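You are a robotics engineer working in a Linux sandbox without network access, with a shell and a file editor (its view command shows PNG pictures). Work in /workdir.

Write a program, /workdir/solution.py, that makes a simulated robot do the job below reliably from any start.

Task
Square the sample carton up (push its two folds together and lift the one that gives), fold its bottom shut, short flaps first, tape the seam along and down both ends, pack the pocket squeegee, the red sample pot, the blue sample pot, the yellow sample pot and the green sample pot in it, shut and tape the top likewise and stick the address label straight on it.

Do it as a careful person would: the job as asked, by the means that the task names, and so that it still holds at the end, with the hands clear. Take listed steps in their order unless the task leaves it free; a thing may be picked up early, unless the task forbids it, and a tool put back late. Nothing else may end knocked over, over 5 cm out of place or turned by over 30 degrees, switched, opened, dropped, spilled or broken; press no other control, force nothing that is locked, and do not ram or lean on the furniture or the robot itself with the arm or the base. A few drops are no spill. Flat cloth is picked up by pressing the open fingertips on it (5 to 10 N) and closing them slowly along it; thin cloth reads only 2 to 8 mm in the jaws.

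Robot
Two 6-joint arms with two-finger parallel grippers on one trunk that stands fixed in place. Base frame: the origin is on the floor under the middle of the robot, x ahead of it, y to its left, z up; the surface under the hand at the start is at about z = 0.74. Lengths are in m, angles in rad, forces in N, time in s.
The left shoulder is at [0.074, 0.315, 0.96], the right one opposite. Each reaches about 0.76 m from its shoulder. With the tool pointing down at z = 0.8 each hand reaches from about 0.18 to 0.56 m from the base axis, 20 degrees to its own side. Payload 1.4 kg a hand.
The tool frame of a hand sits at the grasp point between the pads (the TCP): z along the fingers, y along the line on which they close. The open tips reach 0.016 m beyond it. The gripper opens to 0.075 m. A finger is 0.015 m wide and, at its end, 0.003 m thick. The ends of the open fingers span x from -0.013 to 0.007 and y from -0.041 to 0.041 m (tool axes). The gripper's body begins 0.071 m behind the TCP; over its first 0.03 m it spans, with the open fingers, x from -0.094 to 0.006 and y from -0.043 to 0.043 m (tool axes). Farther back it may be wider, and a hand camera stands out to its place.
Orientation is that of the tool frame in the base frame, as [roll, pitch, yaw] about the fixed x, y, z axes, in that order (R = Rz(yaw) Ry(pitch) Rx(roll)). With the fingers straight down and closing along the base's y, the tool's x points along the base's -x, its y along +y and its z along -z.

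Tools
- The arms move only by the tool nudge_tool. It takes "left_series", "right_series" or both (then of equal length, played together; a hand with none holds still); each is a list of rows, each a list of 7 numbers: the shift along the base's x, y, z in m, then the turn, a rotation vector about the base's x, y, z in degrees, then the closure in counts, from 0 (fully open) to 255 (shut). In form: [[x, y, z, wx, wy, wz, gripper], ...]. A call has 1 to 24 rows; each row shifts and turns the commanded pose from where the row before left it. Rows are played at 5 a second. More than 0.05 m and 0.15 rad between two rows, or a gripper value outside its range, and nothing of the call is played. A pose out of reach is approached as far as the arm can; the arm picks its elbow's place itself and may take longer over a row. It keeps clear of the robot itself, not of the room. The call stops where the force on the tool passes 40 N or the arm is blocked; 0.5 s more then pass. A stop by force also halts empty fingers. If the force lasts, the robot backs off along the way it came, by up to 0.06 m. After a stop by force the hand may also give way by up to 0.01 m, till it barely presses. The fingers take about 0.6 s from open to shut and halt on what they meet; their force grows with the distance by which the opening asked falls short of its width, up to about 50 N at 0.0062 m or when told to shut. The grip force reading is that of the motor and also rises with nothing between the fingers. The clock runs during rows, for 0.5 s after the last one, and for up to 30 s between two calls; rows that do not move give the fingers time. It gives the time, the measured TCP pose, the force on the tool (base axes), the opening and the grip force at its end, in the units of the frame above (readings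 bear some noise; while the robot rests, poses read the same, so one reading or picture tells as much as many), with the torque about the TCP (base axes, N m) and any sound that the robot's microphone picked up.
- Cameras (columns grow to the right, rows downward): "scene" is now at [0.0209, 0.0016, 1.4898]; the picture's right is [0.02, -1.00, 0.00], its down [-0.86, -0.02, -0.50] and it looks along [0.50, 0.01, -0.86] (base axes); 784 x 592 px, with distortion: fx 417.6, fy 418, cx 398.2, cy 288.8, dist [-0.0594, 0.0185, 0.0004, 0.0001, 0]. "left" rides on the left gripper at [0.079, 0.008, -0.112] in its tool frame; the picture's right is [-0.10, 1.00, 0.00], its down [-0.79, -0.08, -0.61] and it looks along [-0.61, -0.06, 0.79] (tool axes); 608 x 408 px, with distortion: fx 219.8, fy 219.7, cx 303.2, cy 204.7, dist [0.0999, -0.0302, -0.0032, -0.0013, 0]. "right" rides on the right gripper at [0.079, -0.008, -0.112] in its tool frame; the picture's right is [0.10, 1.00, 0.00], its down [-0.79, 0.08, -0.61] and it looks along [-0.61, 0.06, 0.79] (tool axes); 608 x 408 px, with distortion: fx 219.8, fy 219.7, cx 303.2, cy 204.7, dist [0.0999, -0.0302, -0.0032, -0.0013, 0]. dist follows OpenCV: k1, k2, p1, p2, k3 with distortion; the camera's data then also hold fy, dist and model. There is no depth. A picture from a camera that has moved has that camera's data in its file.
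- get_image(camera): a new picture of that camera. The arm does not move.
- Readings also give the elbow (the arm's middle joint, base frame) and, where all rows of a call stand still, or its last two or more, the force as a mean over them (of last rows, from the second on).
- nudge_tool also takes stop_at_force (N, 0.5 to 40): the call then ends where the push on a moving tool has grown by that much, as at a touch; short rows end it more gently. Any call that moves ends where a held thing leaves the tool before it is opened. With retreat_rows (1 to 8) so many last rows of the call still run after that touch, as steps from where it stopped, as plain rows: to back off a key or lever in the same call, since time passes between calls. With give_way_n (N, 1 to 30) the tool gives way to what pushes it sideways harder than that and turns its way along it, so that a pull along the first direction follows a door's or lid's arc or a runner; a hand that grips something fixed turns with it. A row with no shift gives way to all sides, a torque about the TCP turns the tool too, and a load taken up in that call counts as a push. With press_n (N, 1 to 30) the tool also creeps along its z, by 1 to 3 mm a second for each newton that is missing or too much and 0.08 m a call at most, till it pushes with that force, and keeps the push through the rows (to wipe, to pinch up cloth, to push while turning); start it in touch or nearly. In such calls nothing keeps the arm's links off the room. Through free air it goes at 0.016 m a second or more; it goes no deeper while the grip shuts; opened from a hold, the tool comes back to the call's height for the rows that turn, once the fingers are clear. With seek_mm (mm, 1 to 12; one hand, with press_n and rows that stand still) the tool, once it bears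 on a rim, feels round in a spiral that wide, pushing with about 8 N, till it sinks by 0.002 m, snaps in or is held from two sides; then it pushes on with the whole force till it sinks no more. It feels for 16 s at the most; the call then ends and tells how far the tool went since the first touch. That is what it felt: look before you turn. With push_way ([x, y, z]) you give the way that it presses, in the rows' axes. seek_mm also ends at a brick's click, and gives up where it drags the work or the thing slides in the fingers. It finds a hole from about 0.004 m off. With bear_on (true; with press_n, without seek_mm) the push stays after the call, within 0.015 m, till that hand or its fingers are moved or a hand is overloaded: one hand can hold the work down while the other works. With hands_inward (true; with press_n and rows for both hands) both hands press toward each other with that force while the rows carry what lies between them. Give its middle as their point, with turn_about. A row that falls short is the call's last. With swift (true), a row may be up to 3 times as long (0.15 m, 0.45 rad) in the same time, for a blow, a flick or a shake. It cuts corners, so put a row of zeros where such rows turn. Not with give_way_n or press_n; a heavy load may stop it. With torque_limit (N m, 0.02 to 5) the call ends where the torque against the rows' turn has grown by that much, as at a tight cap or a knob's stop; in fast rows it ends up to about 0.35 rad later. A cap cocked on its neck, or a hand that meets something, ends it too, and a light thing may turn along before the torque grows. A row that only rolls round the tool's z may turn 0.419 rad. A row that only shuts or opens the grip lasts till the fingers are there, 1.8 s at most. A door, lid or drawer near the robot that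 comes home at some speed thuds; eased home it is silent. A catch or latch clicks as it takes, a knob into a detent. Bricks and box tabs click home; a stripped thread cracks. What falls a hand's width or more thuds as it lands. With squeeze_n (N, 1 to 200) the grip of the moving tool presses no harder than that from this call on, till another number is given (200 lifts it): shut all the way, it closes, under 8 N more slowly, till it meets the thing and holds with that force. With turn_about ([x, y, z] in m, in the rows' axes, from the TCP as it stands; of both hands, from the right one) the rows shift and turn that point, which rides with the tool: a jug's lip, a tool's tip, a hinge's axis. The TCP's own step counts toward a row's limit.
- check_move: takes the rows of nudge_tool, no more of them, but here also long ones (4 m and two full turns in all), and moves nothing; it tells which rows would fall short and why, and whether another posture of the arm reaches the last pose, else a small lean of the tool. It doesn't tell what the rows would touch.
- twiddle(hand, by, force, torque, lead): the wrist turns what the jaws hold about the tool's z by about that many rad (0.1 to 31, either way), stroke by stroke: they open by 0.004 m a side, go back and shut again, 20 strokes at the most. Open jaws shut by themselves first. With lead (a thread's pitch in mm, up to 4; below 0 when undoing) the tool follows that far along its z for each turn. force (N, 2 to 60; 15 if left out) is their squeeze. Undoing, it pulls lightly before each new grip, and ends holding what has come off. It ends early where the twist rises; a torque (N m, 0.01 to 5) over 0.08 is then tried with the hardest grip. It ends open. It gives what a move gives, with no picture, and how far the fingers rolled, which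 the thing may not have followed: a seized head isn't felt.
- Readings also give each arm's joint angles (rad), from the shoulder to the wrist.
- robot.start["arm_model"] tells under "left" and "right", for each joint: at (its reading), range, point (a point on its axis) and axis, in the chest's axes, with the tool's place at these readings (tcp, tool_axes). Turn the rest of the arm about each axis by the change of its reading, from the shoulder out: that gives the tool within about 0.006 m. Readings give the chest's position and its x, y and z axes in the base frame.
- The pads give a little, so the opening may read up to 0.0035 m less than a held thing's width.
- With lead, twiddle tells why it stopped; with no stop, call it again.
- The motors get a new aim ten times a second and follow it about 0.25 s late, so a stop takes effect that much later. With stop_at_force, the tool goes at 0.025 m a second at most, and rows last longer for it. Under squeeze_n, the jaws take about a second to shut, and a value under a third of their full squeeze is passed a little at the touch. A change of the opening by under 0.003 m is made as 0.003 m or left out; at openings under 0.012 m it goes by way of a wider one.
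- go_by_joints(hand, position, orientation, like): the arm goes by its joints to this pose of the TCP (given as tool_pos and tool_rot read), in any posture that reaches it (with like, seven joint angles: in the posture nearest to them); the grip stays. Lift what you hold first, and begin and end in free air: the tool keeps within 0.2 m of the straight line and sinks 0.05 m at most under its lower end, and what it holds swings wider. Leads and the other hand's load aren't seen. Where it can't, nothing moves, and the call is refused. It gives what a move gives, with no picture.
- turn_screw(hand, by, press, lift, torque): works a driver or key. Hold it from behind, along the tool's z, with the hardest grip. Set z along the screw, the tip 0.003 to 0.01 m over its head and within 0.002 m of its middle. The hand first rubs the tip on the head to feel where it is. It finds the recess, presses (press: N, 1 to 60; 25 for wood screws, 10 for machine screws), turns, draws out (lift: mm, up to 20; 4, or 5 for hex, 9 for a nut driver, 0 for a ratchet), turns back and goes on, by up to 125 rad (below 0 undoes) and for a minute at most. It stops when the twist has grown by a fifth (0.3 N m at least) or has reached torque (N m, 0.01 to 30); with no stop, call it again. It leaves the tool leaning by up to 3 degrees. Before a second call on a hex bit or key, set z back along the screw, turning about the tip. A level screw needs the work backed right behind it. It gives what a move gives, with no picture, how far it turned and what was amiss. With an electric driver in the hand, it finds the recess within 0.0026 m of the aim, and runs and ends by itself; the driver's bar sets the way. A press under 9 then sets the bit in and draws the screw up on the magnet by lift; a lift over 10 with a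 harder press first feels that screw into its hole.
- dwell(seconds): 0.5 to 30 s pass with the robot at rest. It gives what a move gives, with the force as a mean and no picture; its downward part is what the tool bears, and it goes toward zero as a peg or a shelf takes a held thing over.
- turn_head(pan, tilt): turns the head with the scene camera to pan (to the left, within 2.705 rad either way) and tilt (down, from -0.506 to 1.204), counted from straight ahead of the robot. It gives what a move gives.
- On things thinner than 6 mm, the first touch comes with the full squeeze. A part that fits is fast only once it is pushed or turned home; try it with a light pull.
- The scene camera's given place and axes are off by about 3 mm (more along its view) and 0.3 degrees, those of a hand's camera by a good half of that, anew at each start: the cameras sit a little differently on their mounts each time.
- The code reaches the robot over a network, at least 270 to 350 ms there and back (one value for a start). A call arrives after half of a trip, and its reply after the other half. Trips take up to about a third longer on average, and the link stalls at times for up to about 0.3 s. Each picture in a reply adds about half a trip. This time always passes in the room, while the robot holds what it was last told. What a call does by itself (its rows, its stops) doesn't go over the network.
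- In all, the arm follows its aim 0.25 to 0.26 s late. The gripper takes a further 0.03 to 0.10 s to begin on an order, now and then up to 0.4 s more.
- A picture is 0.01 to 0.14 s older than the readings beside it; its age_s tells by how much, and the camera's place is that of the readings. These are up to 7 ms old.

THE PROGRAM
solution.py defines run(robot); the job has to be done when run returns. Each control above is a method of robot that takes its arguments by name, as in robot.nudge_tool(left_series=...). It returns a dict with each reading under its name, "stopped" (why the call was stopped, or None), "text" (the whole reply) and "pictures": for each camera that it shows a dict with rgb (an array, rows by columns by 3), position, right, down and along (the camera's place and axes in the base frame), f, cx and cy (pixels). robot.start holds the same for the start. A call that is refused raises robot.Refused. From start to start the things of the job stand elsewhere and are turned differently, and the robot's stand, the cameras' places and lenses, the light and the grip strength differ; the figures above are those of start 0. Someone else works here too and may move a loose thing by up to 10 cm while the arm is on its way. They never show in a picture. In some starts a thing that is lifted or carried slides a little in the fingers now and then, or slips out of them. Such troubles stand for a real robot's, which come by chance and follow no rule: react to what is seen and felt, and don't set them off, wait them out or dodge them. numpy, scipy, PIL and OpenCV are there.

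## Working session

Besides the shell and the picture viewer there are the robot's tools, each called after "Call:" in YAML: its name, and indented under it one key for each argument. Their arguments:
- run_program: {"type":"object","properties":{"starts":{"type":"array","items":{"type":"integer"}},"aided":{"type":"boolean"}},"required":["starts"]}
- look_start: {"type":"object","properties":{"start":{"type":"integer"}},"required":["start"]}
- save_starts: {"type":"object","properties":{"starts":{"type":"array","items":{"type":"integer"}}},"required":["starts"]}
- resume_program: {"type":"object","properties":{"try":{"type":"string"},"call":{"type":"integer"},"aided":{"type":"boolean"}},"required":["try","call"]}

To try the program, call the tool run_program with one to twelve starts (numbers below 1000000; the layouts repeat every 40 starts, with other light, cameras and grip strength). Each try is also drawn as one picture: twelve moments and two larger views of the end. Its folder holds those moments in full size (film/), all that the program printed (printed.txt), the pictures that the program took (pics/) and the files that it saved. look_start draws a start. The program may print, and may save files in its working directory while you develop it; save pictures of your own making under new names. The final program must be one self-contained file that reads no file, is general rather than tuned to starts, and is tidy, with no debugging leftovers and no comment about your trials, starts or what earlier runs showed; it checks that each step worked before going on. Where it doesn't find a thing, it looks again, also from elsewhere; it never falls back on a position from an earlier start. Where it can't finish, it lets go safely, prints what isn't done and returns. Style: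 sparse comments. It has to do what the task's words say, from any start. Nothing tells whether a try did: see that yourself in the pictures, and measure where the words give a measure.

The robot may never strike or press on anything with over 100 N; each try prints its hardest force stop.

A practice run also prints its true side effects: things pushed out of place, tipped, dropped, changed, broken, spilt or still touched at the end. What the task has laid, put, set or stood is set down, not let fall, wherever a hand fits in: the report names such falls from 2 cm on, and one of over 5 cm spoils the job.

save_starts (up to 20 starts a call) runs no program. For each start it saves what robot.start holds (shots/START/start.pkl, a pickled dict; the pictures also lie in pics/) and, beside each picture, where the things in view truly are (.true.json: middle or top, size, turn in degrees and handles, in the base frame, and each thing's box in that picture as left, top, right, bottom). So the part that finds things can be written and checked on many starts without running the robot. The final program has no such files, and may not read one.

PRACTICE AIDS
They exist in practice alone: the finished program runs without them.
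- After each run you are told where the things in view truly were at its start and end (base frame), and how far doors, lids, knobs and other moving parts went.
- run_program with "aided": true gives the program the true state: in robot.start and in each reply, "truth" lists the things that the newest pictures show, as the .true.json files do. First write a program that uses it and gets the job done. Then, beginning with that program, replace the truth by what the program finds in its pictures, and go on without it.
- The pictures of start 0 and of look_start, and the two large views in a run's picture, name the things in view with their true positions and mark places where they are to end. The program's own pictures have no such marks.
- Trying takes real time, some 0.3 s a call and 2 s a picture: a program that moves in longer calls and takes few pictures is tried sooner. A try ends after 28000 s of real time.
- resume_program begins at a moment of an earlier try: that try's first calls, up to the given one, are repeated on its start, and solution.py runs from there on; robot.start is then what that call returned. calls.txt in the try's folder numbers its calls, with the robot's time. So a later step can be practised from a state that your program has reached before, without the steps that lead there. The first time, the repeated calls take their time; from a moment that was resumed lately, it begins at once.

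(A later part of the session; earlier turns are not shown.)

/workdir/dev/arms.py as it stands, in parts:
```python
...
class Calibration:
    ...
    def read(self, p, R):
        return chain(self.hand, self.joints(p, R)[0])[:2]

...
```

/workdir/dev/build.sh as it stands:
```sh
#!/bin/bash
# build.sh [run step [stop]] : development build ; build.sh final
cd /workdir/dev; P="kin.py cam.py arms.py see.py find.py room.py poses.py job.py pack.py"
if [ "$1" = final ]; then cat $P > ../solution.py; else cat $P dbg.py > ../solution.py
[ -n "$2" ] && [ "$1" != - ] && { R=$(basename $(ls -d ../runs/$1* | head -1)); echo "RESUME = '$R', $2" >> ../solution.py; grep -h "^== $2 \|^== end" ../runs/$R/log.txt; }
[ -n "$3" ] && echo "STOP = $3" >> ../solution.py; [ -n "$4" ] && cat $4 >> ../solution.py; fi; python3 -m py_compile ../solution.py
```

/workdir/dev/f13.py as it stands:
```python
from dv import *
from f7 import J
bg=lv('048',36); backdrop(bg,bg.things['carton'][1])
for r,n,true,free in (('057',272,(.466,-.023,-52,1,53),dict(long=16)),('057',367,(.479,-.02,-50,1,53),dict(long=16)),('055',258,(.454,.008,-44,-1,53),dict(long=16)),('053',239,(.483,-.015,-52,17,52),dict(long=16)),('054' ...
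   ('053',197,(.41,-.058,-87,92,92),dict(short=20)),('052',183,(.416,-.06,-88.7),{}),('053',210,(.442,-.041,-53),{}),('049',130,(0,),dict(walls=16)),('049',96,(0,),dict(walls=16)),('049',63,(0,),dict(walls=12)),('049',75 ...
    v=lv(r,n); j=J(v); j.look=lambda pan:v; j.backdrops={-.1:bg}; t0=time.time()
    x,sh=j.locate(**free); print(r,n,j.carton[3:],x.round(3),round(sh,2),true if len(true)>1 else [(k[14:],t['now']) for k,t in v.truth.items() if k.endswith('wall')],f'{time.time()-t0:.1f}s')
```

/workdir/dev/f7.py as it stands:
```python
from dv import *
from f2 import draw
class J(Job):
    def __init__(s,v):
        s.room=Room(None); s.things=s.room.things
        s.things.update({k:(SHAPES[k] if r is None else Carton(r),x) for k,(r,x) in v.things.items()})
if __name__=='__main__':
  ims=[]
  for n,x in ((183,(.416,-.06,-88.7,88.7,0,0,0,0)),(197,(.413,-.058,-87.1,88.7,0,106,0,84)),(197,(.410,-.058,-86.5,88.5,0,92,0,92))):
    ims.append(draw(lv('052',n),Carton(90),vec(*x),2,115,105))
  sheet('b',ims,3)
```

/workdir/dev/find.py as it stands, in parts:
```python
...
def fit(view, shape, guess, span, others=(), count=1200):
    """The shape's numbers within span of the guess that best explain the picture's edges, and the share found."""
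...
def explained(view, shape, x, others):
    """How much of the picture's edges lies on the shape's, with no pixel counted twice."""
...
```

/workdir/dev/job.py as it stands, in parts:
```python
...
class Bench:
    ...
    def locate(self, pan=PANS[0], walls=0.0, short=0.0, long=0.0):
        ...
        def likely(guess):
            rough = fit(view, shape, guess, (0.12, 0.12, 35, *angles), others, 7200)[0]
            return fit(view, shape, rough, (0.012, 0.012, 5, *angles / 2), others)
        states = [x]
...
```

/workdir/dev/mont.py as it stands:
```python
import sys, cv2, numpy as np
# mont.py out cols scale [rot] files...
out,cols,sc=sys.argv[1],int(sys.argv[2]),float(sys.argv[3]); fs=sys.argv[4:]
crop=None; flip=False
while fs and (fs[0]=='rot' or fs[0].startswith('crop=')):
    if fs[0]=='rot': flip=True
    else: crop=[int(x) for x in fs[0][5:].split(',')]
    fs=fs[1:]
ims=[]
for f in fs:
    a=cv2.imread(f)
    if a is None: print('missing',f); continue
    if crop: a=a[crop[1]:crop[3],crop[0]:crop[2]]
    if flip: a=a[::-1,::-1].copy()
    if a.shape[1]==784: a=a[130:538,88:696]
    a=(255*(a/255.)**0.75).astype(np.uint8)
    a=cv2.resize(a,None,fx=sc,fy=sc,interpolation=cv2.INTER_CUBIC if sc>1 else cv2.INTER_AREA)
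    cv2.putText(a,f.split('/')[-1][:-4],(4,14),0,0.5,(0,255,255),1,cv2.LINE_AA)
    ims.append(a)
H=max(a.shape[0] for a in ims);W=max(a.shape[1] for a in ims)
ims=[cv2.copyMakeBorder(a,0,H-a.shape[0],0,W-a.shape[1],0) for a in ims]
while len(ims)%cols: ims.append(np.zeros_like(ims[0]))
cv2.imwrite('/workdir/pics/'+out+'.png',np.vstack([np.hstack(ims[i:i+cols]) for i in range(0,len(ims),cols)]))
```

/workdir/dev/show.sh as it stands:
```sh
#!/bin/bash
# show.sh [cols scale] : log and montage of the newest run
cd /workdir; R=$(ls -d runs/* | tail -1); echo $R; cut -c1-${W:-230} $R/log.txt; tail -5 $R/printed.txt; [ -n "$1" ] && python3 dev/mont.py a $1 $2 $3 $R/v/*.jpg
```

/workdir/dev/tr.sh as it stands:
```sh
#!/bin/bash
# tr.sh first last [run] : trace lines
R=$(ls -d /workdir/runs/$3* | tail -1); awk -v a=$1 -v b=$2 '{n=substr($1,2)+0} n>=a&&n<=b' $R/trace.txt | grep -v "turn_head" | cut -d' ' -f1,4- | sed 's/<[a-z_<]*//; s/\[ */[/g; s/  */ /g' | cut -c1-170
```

```bash
cd /workdir/dev; python3 - <<'E'
s=open('job.py').read()
s=s.replace("""            rough = fit(view, shape, guess, (0.12, 0.12, 35, *angles), others, 7200)[0]
            return fit(view, shape, rough, (0.012, 0.012, 5, *angles / 2), others)""","""            rough = fit(view, shape, guess, (0.12, 0.12, 35, walls, 0, 0, 0, 0), others, 7200)[0]
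            return fit(view, shape, rough, (0.012, 0.012, 5, *angles), others)""")
open('job.py','w').write(s)
E
python3 f13.py; ./build.sh 053 4 8
```

```text
057 272 [88.6508 52.     88.     52.     88.    ] [  0.464  -0.022 -52.299  88.651   3.388  88.     51.712  88.   ] 0.73 (0.466, -0.023, -52, 1, 53) 3.3s
057 367 [88.6508 52.     88.     52.     88.    ] [  0.478  -0.022 -50.66   88.651   4.529  88.     51.253  88.   ] 0.73 (0.479, -0.02, -50, 1, 53) 3.0s
055 258 [88.6508 52.     88.     52.     88.    ] [  0.454   0.008 -44.011  88.651   0.632  88.     52.512  88.   ] 0.75 (0.454, 0.008, -44, -1, 53) 3.0s
053 239 [88.6508 58.     88.     58.     88.    ] [  0.482  -0.014 -51.854  88.651  17.349  88.     51.622  88.   ] 0.71 (0.483, -0.015, -52, 17, 52) 2.7s
054 257 [88.6508 52.     88.     52.     88.    ] [  0.391  -0.143 -22.939  88.651  47.931  88.      2.105  88.   ] 0.84 (0.391, -0.144, -24, 48, 1) 2.9s
053 197 [88.6508  0.     85.      0.     85.    ] [  0.413  -0.058 -87.566  88.651   0.    104.271   0.     95.206] 0.71 (0.41, -0.058, -87, 92, 92) 6.1s
052 183 [88.6508  0.      0.      0.      0.    ] [  0.416  -0.06  -88.663  88.651   0.      0.      0.      0.   ] 0.77 (0.416, -0.06, -88.7) 1.2s
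053 210 [88.6508  0.     88.      0.     88.    ] [  0.444  -0.042 -52.732  88.651   0.     88.      0.     88.   ] 0.67 (0.442, -0.041, -53) 1.0s
049 130 [118.   0.   0.   0.   0.] [   0.408   -0.11  -100.427    7.759    0.       0.       0.       0.   ] 0.83 [('left wall', 9.2), ('back wall', 170.8)] 3.3s
049 96 [8.0459 0.     0.     0.     0.    ] [   0.406   -0.115 -100.729    8.034    0.       0.       0.       0.   ] 0.79 [('left wall', 9.3), ('back wall', 170.7)] 2.9s
049 63 [2. 0. 0. 0. 0.] [  0.411  -0.126 -98.248   0.119   0.      0.      0.      0.   ] 0.99 [('left wall', 2.0), ('back wall', 178.0)] 3.1s
049 75 [2. 0. 0. 0. 0.] [   0.405   -0.127 -100.231    0.737    0.       0.       0.       0.   ] 0.8 [('back wall', 178.0)] 3.0s
== 4 fold the long bottom flaps call 197 t=475 real 374
```

Call:
resume_program:
  try: "053_start16"
  call: 197
  aided: true

```text
start 16: the program ran to its end; ended at 775 s after 151 calls; force stops 0; side effects: parcel gun is still touched; picture: runs/058_start16/film.png
truly, at the start (base frame, m): sample carton middle [0.407, -0.03, 0.742], turned -85.0 degrees; pocket squeegee middle [0.456, 0.258, 0.755], turned 105.0 degrees; sample carton inside top [0.363, -0.034, 0.818], turned -85.0 degrees; red sample pot middle [0.387, 0.2, 0.765], turned 90.0 degrees; blue sample pot middle [0.37, 0.285, 0.765], turned 99.0 degrees; yellow sample pot middle [0.304, 0.183, 0.765], turned 108.0 degrees; green sample pot middle [0.287, 0.268, 0.765], turned 117.0 degrees; address label middle [0.483, -0.394, 0.815], turned -91.0 degrees; sample carton front bottom flap middle [0.319, -0.038, 0.742], turned to 0.0 degrees (shut 90.0, open 0.0); sample carton left bottom flap middle [0.32, -0.007, 0.748],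 turned to 0.0 degrees (shut 90.0, open 0.0); sample carton back bottom flap middle [0.331, -0.187, 0.751], turned to 0.0 degrees (shut 90.0, open 0.0); goods tray middle [0.379, 0.243, 0.746], turned 102.0 degrees; sample carton left wall middle [0.405, 0.0, 0.748], turned to 2.0 degrees (shut 90.0, open 0.0); sample carton back wall middle [0.419, -0.18, 0.751], turned to 178.0 degrees (shut 90.0, open 0.0); sample carton left top flap middle [0.49, 0.006, 0.748], turned to 0.0 degrees (shut 90.0, open 0.0); sample carton front top flap middle [0.496, -0.023, 0.742], turned to 0.0 degrees (shut 90.0, open 0.0)
truly, at the end (base frame, m): sample carton middle [0.374, -0.091, 0.866], turned -52.0 degrees; pocket squeegee middle [0.456, 0.258, 0.755], turned 105.0 degrees; sample carton inside top [0.434, -0.044, 0.911], turned -52.0 degrees; blue sample pot middle [0.37, 0.285, 0.765], turned 99.0 degrees; green sample pot middle [0.287, 0.268, 0.765], turned 117.0 degrees; address label middle [0.483, -0.394, 0.815], turned -91.0 degrees; sample carton left bottom flap middle [0.393, 0.007, 0.913], turned to 90.9 degrees (shut 90.0, open 0.0); red tape gun middle [0.339, 0.067, 1.065], turned -58.0 degrees; sample carton back bottom flap middle [0.469, -0.025, 0.917], turned to 90.3 degrees (shut 90.0, open 0.0); sample carton left wall middle [0.371, 0.038, 0.866], turned to 87.4 degrees (shut 90.0, open 0.0); sample carton front bottom flap middle [0.404, -0.068, 0.917], turned to 90.3 degrees (shut 90.0, open 0.0); sample carton right bottom flap middle [0.48, -0.1, 0.912], turned to 91.7 degrees (shut 90.0, open 0.0); sample carton left top flap middle [0.371, 0.037, 0.782], turned to 1.2 degrees (shut 90.0, open 0.0); sample carton right wall middle [0.502,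 -0.131, 0.866], turned to 87.4 degrees (shut 90.0, open 0.0); sample carton front top flap middle [0.374, -0.091, 0.778], turned to 0.7 degrees (shut 90.0, open 0.0); goods tray middle [0.379, 0.243, 0.746], turned 102.0 degrees
truly, parts that move: sample carton front bottom flap turns from 90 (shut) to 0 (open) degrees: 0 at the start, -1.4 to 90.3 on the way, 90.3 at the end; sample carton left bottom flap turns from 90 (shut) to 0 (open) degrees: 0 at the start, 0 to 91.1 on the way, 90.9 at the end; sample carton back bottom flap turns from 90 (shut) to 0 (open) degrees: 0 at the start, -1.3 to 90.4 on the way, 90.3 at the end; sample carton left wall turns from 90 (shut) to 0 (open) degrees: 2 at the start, 2 to 88.9 on the way, 87.4 at the end; sample carton back wall turns from 90 (shut) to 0 (open) degrees: 178 at the start, 91.1 to 178 on the way, 92.6 at the end; sample carton left top flap turns from 90 (shut) to 0 (open) degrees: 0 at the start, 0 to 1.3 on the way, 1.2 at the end; sample carton front top flap turns from 90 (shut) to 0 (open) degrees: 0 at the start, -1.7 to 2.6 on the way, 0.7 at the end; sample carton right wall turns from 90 (shut) to 0 (open) degrees: 88.3 at the start, 87.4 to 88.9 on the way, 87.4 at the end
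```

```bash
cd /workdir/dev; ./show.sh; ./tr.sh 216 275 | cut -c1-140 | grep crease
```

```text
runs/058_start16
== 4 fold the long bottom flaps call 197 t=476 real 1
  #210 see_carton [443 -41 -52.9 88.7 0 88 0 88] 0.69  | T 
  arranged [443 -41 -52.9] need 22 stand 19
  #232 look [441 -43 866] 34.9 bb=88 bw=93 lb=91 lw=87 rb=123
  #239 see_carton [438 -44 -52.7 88.7 0 88 50 88] 0.69  | T 
  arranged [438 -44 -52.7] need 23 stand 24
  #266 look [436 -46 866] 35.5 bb=90 bw=92 Fb=90 lb=91 lw=88
  #271 see_carton [435 -47 -52.7 88.7 63 88 53 88] 0.76  | T 
== 5 tape the bottom call 271 t=645 real 199
  arranged [435 -47 -52.7] need 24 stand 27
  #280 hover gun [405 -556 7.0] err [-2 -1 -0.0] [0.96]
  #283 see_carton [435 -47 -52.6 88.7 63 88 53 88] 0.75  | T 
  #297 see_carton [433 -46 -52.5 88.7 90 88 90 88] 0.74  | T bb=90 Fb=90 Ft=3 lb=91 lw=87 rb=92
  #334 nudge_tool ['the left forearm leant on something, up to 10 N']
  #335 nudge_tool ['right hand out of reach, approached as far as the arm can: row 1 (row 1: the arm would meet the other arm; short by 0.02 m and 0.07 rad)', 'the left forearm leant on something, up to 9 N']
  #336 nudge_tool ['right hand out of reach, approached as far as the arm can: row 1 (row 1: the arm would meet the other arm; short by 0.015 m and 0.052 rad)', 'the left forearm leant on something, up to 8 N']
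  #337 nudge_tool ['right hand out of reach, approached as far as the arm can: row 1 (row 1: the arm would meet the other arm; short by 0.012 m and 0.035 rad)', 'the left forearm leant on something, up to 8 N']
  #338 nudge_tool ['right hand out of reach, approached as far as the arm can: row 1 (row 1: the arm would meet the other arm; short by 0.01 m and 0.035 rad)', 'the left forearm leant on something, up to 8 N']
  #339 nudge_tool ['right hand out of reach, approached as far as the arm can: row 1 (row 1: the arm would meet the other arm; short by 0.014 m and 0.07 rad)', 'the left forearm leant on something, up to 8 N']
  #340 nudge_tool ['right hand out of reach, approached as far as the arm can: row 1 (row 1: the arm would meet the other arm; short by 0.036 m and 0.07 rad)', 'the left forearm leant on something, up to 9 N']
  #341 nudge_tool ['the left forearm leant on something, up to 7 N']
  #342 nudge_tool ['left hand out of reach, approached as far as the arm can: row 2 (row 2: the arm would meet the other arm; short by 0.01 m and 0.0 rad)', 'the left forearm leant on something, up to 6 N']
  #343 nudge_tool ['right hand out of reach, approached as far as the arm can: row 1 (row 1: the arm would meet the other arm; short by 0.05 m and 0.14 rad)', 'the left forearm leant on something, up to 4 N']
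  #345 nudge_tool ['right hand out of reach, approached as far as the arm can: row 1 (row 1: the arm would meet the other arm; short by 0.022 m and 0.052 rad)']
  #347 nudge_tool ['right hand out of reach, approached as far as the arm can: row 1 (row 1: the arm would meet the other arm; short by 0.036 m and 0.105 rad)']
Traceback (most recent call last):
  File "solution.py", line 2329, in run
    step()
    ~~~~^^
  File "solution.py", line 1872, in tape
    self.return_gun()
    ~~~~~~~~~~~~~~~^^
  File "solution.py", line 1814, in return_gun
    self.room.travel(right=ways['right'][-1])
    ~~~~~~~~~~~~~~~~^^^^^^^^^^^^^^^^^^^^^^^^^
  File "solution.py", line 1072, in travel
    self.arrive({h: way for h, (way, _) in ways.items()})
    ~~~~~~~~~~~^^^^^^^^^^^^^^^^^^^^^^^^^^^^^^^^^^^^^^^^^^
  File "solution.py", line 1081, in arrive
    raise Trouble('an arm is blocked')
<run_path>.Trouble: an arm is blocked

#219 crease t=526 | l [551 -17 977] lag [3 1 1] 0d F [-3 0 -1] w0 | r [470 -139 916] lag [-1 -2 -10] 0d F [-3 0 15] w0 
#220 crease t=527 | l [535 -27 974] lag [-7 -4 -3] 2d F [8 0 1] w0 | r [471 -137 915] lag [0 0 -10] 1d F [-5 -1 14] w0 
#221 crease t=528 | l [533 -30 974] lag [-4 -3 -3] 1d F [3 3 0] w0 | r [472 -136 915] lag [1 1 -10] 1d F [-4 -4 16] w0 
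#222 crease t=530 | l [529 -33 975] lag [-3 -1 -2] 1d F [14 0 2] w0 | r [472 -135 916] lag [2 2 -9] 0d F [-4 -4 15] w0 
#223 crease t=531 | l [528 -34 974] lag [2 2 -3] 1d F [11 1 4] w0 | r [472 -135 916] lag [2 2 -10] 1d F [-6 -3 15] w0 
#224 crease t=532 | l [523 -37 973] lag [4 4 -1] 1d F [10 1 4] w0 | r [472 -135 916] lag [2 2 -10] 1d F [-7 -3 14] w0 
#225 crease t=533 | l [512 -46 968] lag [-1 0 -4] 1d F [7 0 5] w0 | r [472 -135 916] lag [2 1 -9] 1d F [-2 -2 14] w0 
#226 crease t=535 | l [506 -51 964] lag [-1 1 -3] 1d F [10 -1 6] w0 | r [472 -136 916] lag [2 1 -10] 1d F [-4 -2 14] w0 
#227 crease t=536 | l [501 -55 959] lag [0 1 -3] 1d F [0 4 3] w0 | r [472 -136 916] lag [1 1 -10] 1d F [0 -1 15] w0 
#228 crease t=537 | l [497 -58 955] lag [1 2 -1] 0d F [3 0 4] w0 | r [472 -136 916] lag [1 1 -10] 1d F [-5 -2 13] w0 
#229 crease t=538 | l [493 -62 949] lag [0 1 0] 0d F [9 -3 5] w0 | r [471 -136 916] lag [1 1 -10] 1d F [1 -1 14] w0 
#230 crease t=540 | l [492 -64 939] lag [0 1 -2] 1d F [6 -4 5] w0 | r [471 -136 916] lag [1 1 -10] 1d F [-1 0 16] w0 
#231 crease t=541 | l [491 -65 932] lag [0 1 -2] 0d F [6 -4 4] w0 | r [471 -136 916] lag [0 1 -10] 0d F [-6 0 14] w0 
#253 crease t=590 | l [441 -19 924] lag [-5 4 -10] 2d F [-2 3 16] w0 | r [379 -122 988] lag [-1 0 -2] 0d F [-5 -2 -2] w0 
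#254 crease t=592 | l [439 -21 924] lag [-7 2 -10] 1d F [0 5 15] w0 | r [390 -116 989] lag [4 2 -2] 1d F [2 1 4] w0 
#255 crease t=592 | l [439 -22 925] lag [-7 1 -9] 2d F [-2 8 16] w0 | r [393 -112 988] lag [2 1 -3] 0d F [-7 -5 -2] w0 
#256 crease t=594 | l [438 -22 925] lag [-8 1 -10] 2d F [2 7 16] w0 | r [395 -111 988] lag [-2 -2 -2] 1d F [-6 -6 1] w0 
#257 crease t=595 | l [438 -22 925] lag [-8 1 -9] 2d F [3 5 16] w0 | r [398 -108 987] lag [-5 -3 -2] 1d F [-8 -4 2] w0 
#258 crease t=596 | l [438 -22 924] lag [-8 1 -10] 2d F [3 5 16] w0 | r [406 -102 983] lag [-3 -2 -2] 1d F [-5 -4 3] w0 
#259 crease t=597 | l [438 -22 924] lag [-8 1 -10] 2d F [1 4 16] w0 | r [412 -98 978] lag [-3 -2 -3] 1d F [-3 -4 5] w0 
#260 crease t=598 | l [438 -22 925] lag [-8 1 -9] 2d F [5 5 16] w0 | r [417 -94 972] lag [-3 -2 -3] 1d F [-2 -2 6] w0 
#261 crease t=599 | l [439 -22 924] lag [-7 1 -10] 2d F [0 5 15] w0 | r [422 -91 965] lag [-3 -2 -4] 1d F [2 -1 6] w0 
#262 crease t=600 | l [439 -21 924] lag [-7 2 -10] 2d F [0 5 16] w0 | r [424 -88 958] lag [-4 -2 -3] 1d F [-2 -2 5] w0 
#263 crease t=601 | l [440 -20 924] lag [-6 2 -10] 1d F [0 3 15] w0 | r [427 -85 948] lag [-4 -1 -4] 1d F [-2 -2 6] w0 
#264 crease t=602 | l [440 -20 924] lag [-6 3 -10] 1d F [0 3 16] w0 | r [429 -84 939] lag [-3 -2 -5] 1d F [1 -2 5] w0 
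#265 crease t=603 | l [441 -19 924] lag [-5 3 -10] 1d F [0 2 17] w0 | r [430 -85 933] lag [-3 -3 -3] 1d F [3 1 6] w0 
```

```bash
cd /workdir/dev
./tr.sh 298 345 | cut -c1-150; ls /workdir/runs/058*/film | head -20
```

```text
#298 lay_tape t=696 | l [402 -5 928] lag [-4 6 -7] 1d F [-2 3 20] w36 | r [487 -444 1029] lag [-46 -278 -136] 102d F [-5 2 -6] w22 
#299 lay_tape t=699 | l [402 -5 928] lag [-4 6 -7] 1d F [-3 2 18] w36 | r [531 -170 1162] lag [-1 -3 -3] 1d F [-4 0 -9] w22 
#300 lay_tape t=702 | l [402 -5 928] lag [-4 6 -7] 1d F [-3 3 19] w36 | r [525 -164 1064] lag [-3 -4 5] 1d F [0 0 -2] w22 
#301 lay_tape t=703 | l [403 -4 928] lag [-4 6 -7] 1d F [-3 4 19] w36 | r [528 -161 1059] lag [0 -1 0] 0d F [0 -1 -6] w22 
#302 lay_tape t=705 | l [402 -5 928] lag [-4 6 -7] 1d F [-4 4 20] w36 | r [522 -151 1052] lag [2 0 -8] 1d F [2 -2 -6] w22 
#303 lay_tape t=707 | l [402 -5 928] lag [-4 6 -7] 1d F [-4 4 19] w36 | r [518 -149 1058] lag [-2 2 -1] 1d F [4 -5 -4] w22 
#304 lay_tape t=708 | l [402 -5 928] lag [-4 6 -7] 1d F [-3 4 19] w36 | r [518 -149 1064] lag [-3 2 -6] 1d F [4 -4 -6] w22 
#305 lay_tape t=710 | l [402 -4 928] lag [-4 6 -7] 1d F [-2 3 19] w36 | r [516 -147 1079] lag [-4 4 -3] 1d F [-1 -6 -9] w22 RIP
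#306 lay_tape t=711 | l [402 -5 928] lag [-4 6 -7] 1d F [-2 4 19] w36 | r [517 -147 1092] lag [-4 4 -2] 0d F [3 -4 -6] w22 RIP
#307 lay_tape t=712 | l [402 -5 928] lag [-4 6 -7] 1d F [-3 4 19] w36 | r [517 -146 1104] lag [-3 4 0] 0d F [1 -4 -6] w22 RIP
#308 lay_tape t=716 | l [402 -5 928] lag [-4 6 -7] 1d F [-3 4 18] w36 | r [492 -115 1136] lag [0 -3 2] 1d F [2 0 -3] w22 
#309 lay_tape t=717 | l [402 -5 928] lag [-4 6 -7] 1d F [-3 3 18] w36 | r [490 -113 1136] lag [-1 -1 2] 1d F [1 0 -2] w22 
#310 lay_tape t=718 | l [402 -5 928] lag [-4 5 -7] 1d F [-3 4 20] w36 | r [491 -114 1135] lag [-1 -1 2] 1d F [-4 -2 -6] w22 
#311 lay_tape t=720 | l [403 -5 928] lag [-4 5 -7] 1d F [-3 4 19] w36 | r [490 -112 1134] lag [-1 -1 6] 1d F [-2 -1 -1] w22 RIP
#312 lay_tape t=722 | l [403 -5 928] lag [-4 5 -7] 1d F [-3 3 18] w36 | r [491 -110 1132] lag [1 1 4] 0d F [3 0 7] w22 
#313 lay_tape t=724 | l [403 -5 928] lag [-4 5 -7] 1d F [-3 4 19] w36 | r [481 -100 1131] lag [3 -5 4] 1d F [1 -2 4] w22 
#314 lay_tape t=725 | l [403 -5 928] lag [-4 5 -7] 1d F [-4 3 19] w36 | r [467 -81 1131] lag [2 -2 4] 1d F [2 -2 6] w22 RIP
#315 lay_tape t=727 | l [403 -5 928] lag [-4 5 -7] 1d F [-3 4 20] w36 | r [452 -63 1131] lag [-1 0 4] 0d F [2 0 5] w22 RIP
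#316 lay_tape t=728 | l [403 -5 928] lag [-4 5 -7] 1d F [-3 2 19] w36 | r [440 -47 1131] lag [-2 0 4] 0d F [4 1 6] w22 RIP
#317 lay_tape t=731 | l [406 -6 934] lag [3 -1 6] 1d F [-3 2 1] w35 | r [440 -47 1131] lag [-2 1 4] 0d F [1 0 6] w22 
#318 lay_tape t=732 | l [405 -11 955] lag [0 -1 -5] 1d F [-2 0 -2] w35 | r [440 -47 1131] lag [-2 1 4] 0d F [2 -2 6] w22 
#319 lay_tape t=734 | l [405 -11 956] lag [0 -1 -4] 1d F [1 0 -1] w0 | r [440 -47 1131] lag [-2 1 4] 0d F [1 0 6] w22 
#320 lay_tape t=736 | l [439 53 944] lag [1 -1 3] 0d F [4 -2 1] w0 | r [440 -47 1131] lag [-2 1 4] 0d F [1 0 6] w22 
#321 lay_tape t=737 | l [438 54 939] lag [-1 0 -2] 0d F [0 0 0] w0 | r [440 -47 1131] lag [-2 1 4] 0d F [2 0 5] w22 
#322 lay_tape t=738 | l [438 54 939] lag [-1 0 -2] 0d F [-3 0 -1] w0 | r [440 -47 1131] lag [-2 1 4] 0d F [1 0 5] w22 
#323 lay_tape t=740 | l [438 55 929] lag [-1 1 0] 0d F [0 1 3] w0 | r [440 -47 1131] lag [-2 1 4] 0d F [0 -1 6] w22 
#324 lay_tape t=741 | l [438 56 926] lag [-1 2 -2] 1d F [-1 1 8] w0 | r [440 -47 1131] lag [-2 1 4] 0d F [1 0 6] w22 
#325 lay_tape t=742 | l [437 55 925] lag [-2 1 -4] 1d F [-5 2 10] w0 | r [440 -47 1131] lag [-2 1 4] 0d F [2 -1 6] w22 
#326 lay_tape t=744 | l [437 55 925] lag [-1 1 -4] 1d F [-1 2 12] w0 | r [440 -47 1131] lag [-2 1 4] 0d F [1 -1 6] w22 
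#327 lay_tape t=744 | l [437 55 925] lag [-1 1 -4] 1d F [0 2 12] w0 | r [435 -43 1130] lag [-2 -1 4] 0d F [1 0 6] w22 
#328 lay_tape t=746 | l [437 55 925] lag [-1 1 -4] 1d F [-1 2 12] w0 | r [420 -20 1129] lag [0 0 4] 1d F [-1 -2 4] w22 RIP
#329 lay_tape t=748 | l [437 55 925] lag [-1 1 -4] 1d F [-1 1 12] w0 | r [403 2 1127] lag [-1 0 3] 0d F [3 -1 5] w22 RIP
#330 lay_tape t=750 | l [437 55 925] lag [-1 1 -4] 1d F [0 1 13] w0 | r [380 31 1123] lag [-1 0 3] 0d F [0 -5 2] w22 RIP
#331 lay_tape t=752 | l [437 55 925] lag [-1 1 -4] 1d F [0 0 12] w0 | r [360 59 1117] lag [1 -1 2] 0d F [-1 -4 3] w22 RIP
#332 lay_tape t=754 | l [437 55 925] lag [-1 1 -4] 1d F [-1 2 11] w0 | r [336 88 1111] lag [-1 0 2] 0d F [0 -5 0] w22 RIP
#333 lay_tape t=755 | l [437 55 925] lag [-1 1 -4] 1d F [-1 1 12] w0 | r [324 106 1106] lag [2 -3 3] 1d F [0 -2 2] w22 RIP
#334 lay_tape t=758 | l [438 57 925] lag [0 3 -4] 1d F [0 0 12] w0 | r [311 114 1093] lag [21 -36 0] 9d F [2 -12 -9] w22 
#335 lay_tape t=759 | l [438 57 925] lag [0 3 -4] 1d F [-1 0 12] w0 | r [310 114 1093] lag [21 -36 0] 9d F [4 -8 -6] w22 
#336 lay_tape t=760 | l [438 57 925] lag [0 3 -4] 1d F [0 1 12] w0 | r [310 114 1093] lag [23 -39 30] 9d F [3 -7 -5] w22 
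#337 lay_tape t=761 | l [438 57 925] lag [0 3 -4] 1d F [-1 0 11] w0 | r [310 114 1093] lag [19 -34 30] 9d F [4 -7 -7] w22 
#338 lay_tape t=762 | l [438 57 925] lag [0 3 -4] 1d F [0 1 11] w0 | r [310 114 1093] lag [11 -23 66] 10d F [4 -8 -5] w22 
#339 lay_tape t=764 | l [438 57 925] lag [0 3 -4] 1d F [0 1 11] w0 | r [310 114 1093] lag [-33 34 -82] 33d F [3 -8 -7] w22 
#340 lay_tape t=765 | l [439 57 925] lag [0 3 -4] 1d F [-1 1 11] w0 | r [312 114 1094] lag [-216 274 -92] 37d F [3 -4 -6] w22 
#341 tape t=766 | l [439 57 933] lag [0 0 8] 1d F [0 0 0] w0 | r [311 117 1094] lag [-1 2 1] 1d F [4 -2 -6] w22 
#342 rise t=768 | l [439 57 961] lag [0 0 -34] 1d F [-1 1 -1] w0 | r [307 125 1096] lag [-4 11 2] 3d F [2 5 -4] w22 
#343 return_gun t=769 | l [439 57 961] lag [0 0 0] 0d F [-1 0 -1] w0 | r [307 125 1095] lag [-53 710 210] 136d F [3 -1 -5] w22 
#344 return_gun t=770 | l [439 57 961] lag [0 0 0] 0d F [-2 0 -1] w0 | r [309 123 1093] lag [2 -2 -2] 1d F [1 3 1] w22 
#345 return_gun t=771 | l [439 57 961] lag [0 0 0] 0d F [-1 2 0] w0 | r [311 122 1094] lag [-50 707 209] 137d F [0 1 -2] w22 
00_475s.png
01_476s.png
02_507s.png
03_514s.png
04_566s.png
05_575s.png
06_639s.png
07_645s.png
08_676s.png
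09_691s.png
10_766s.png
11_775s.png
```

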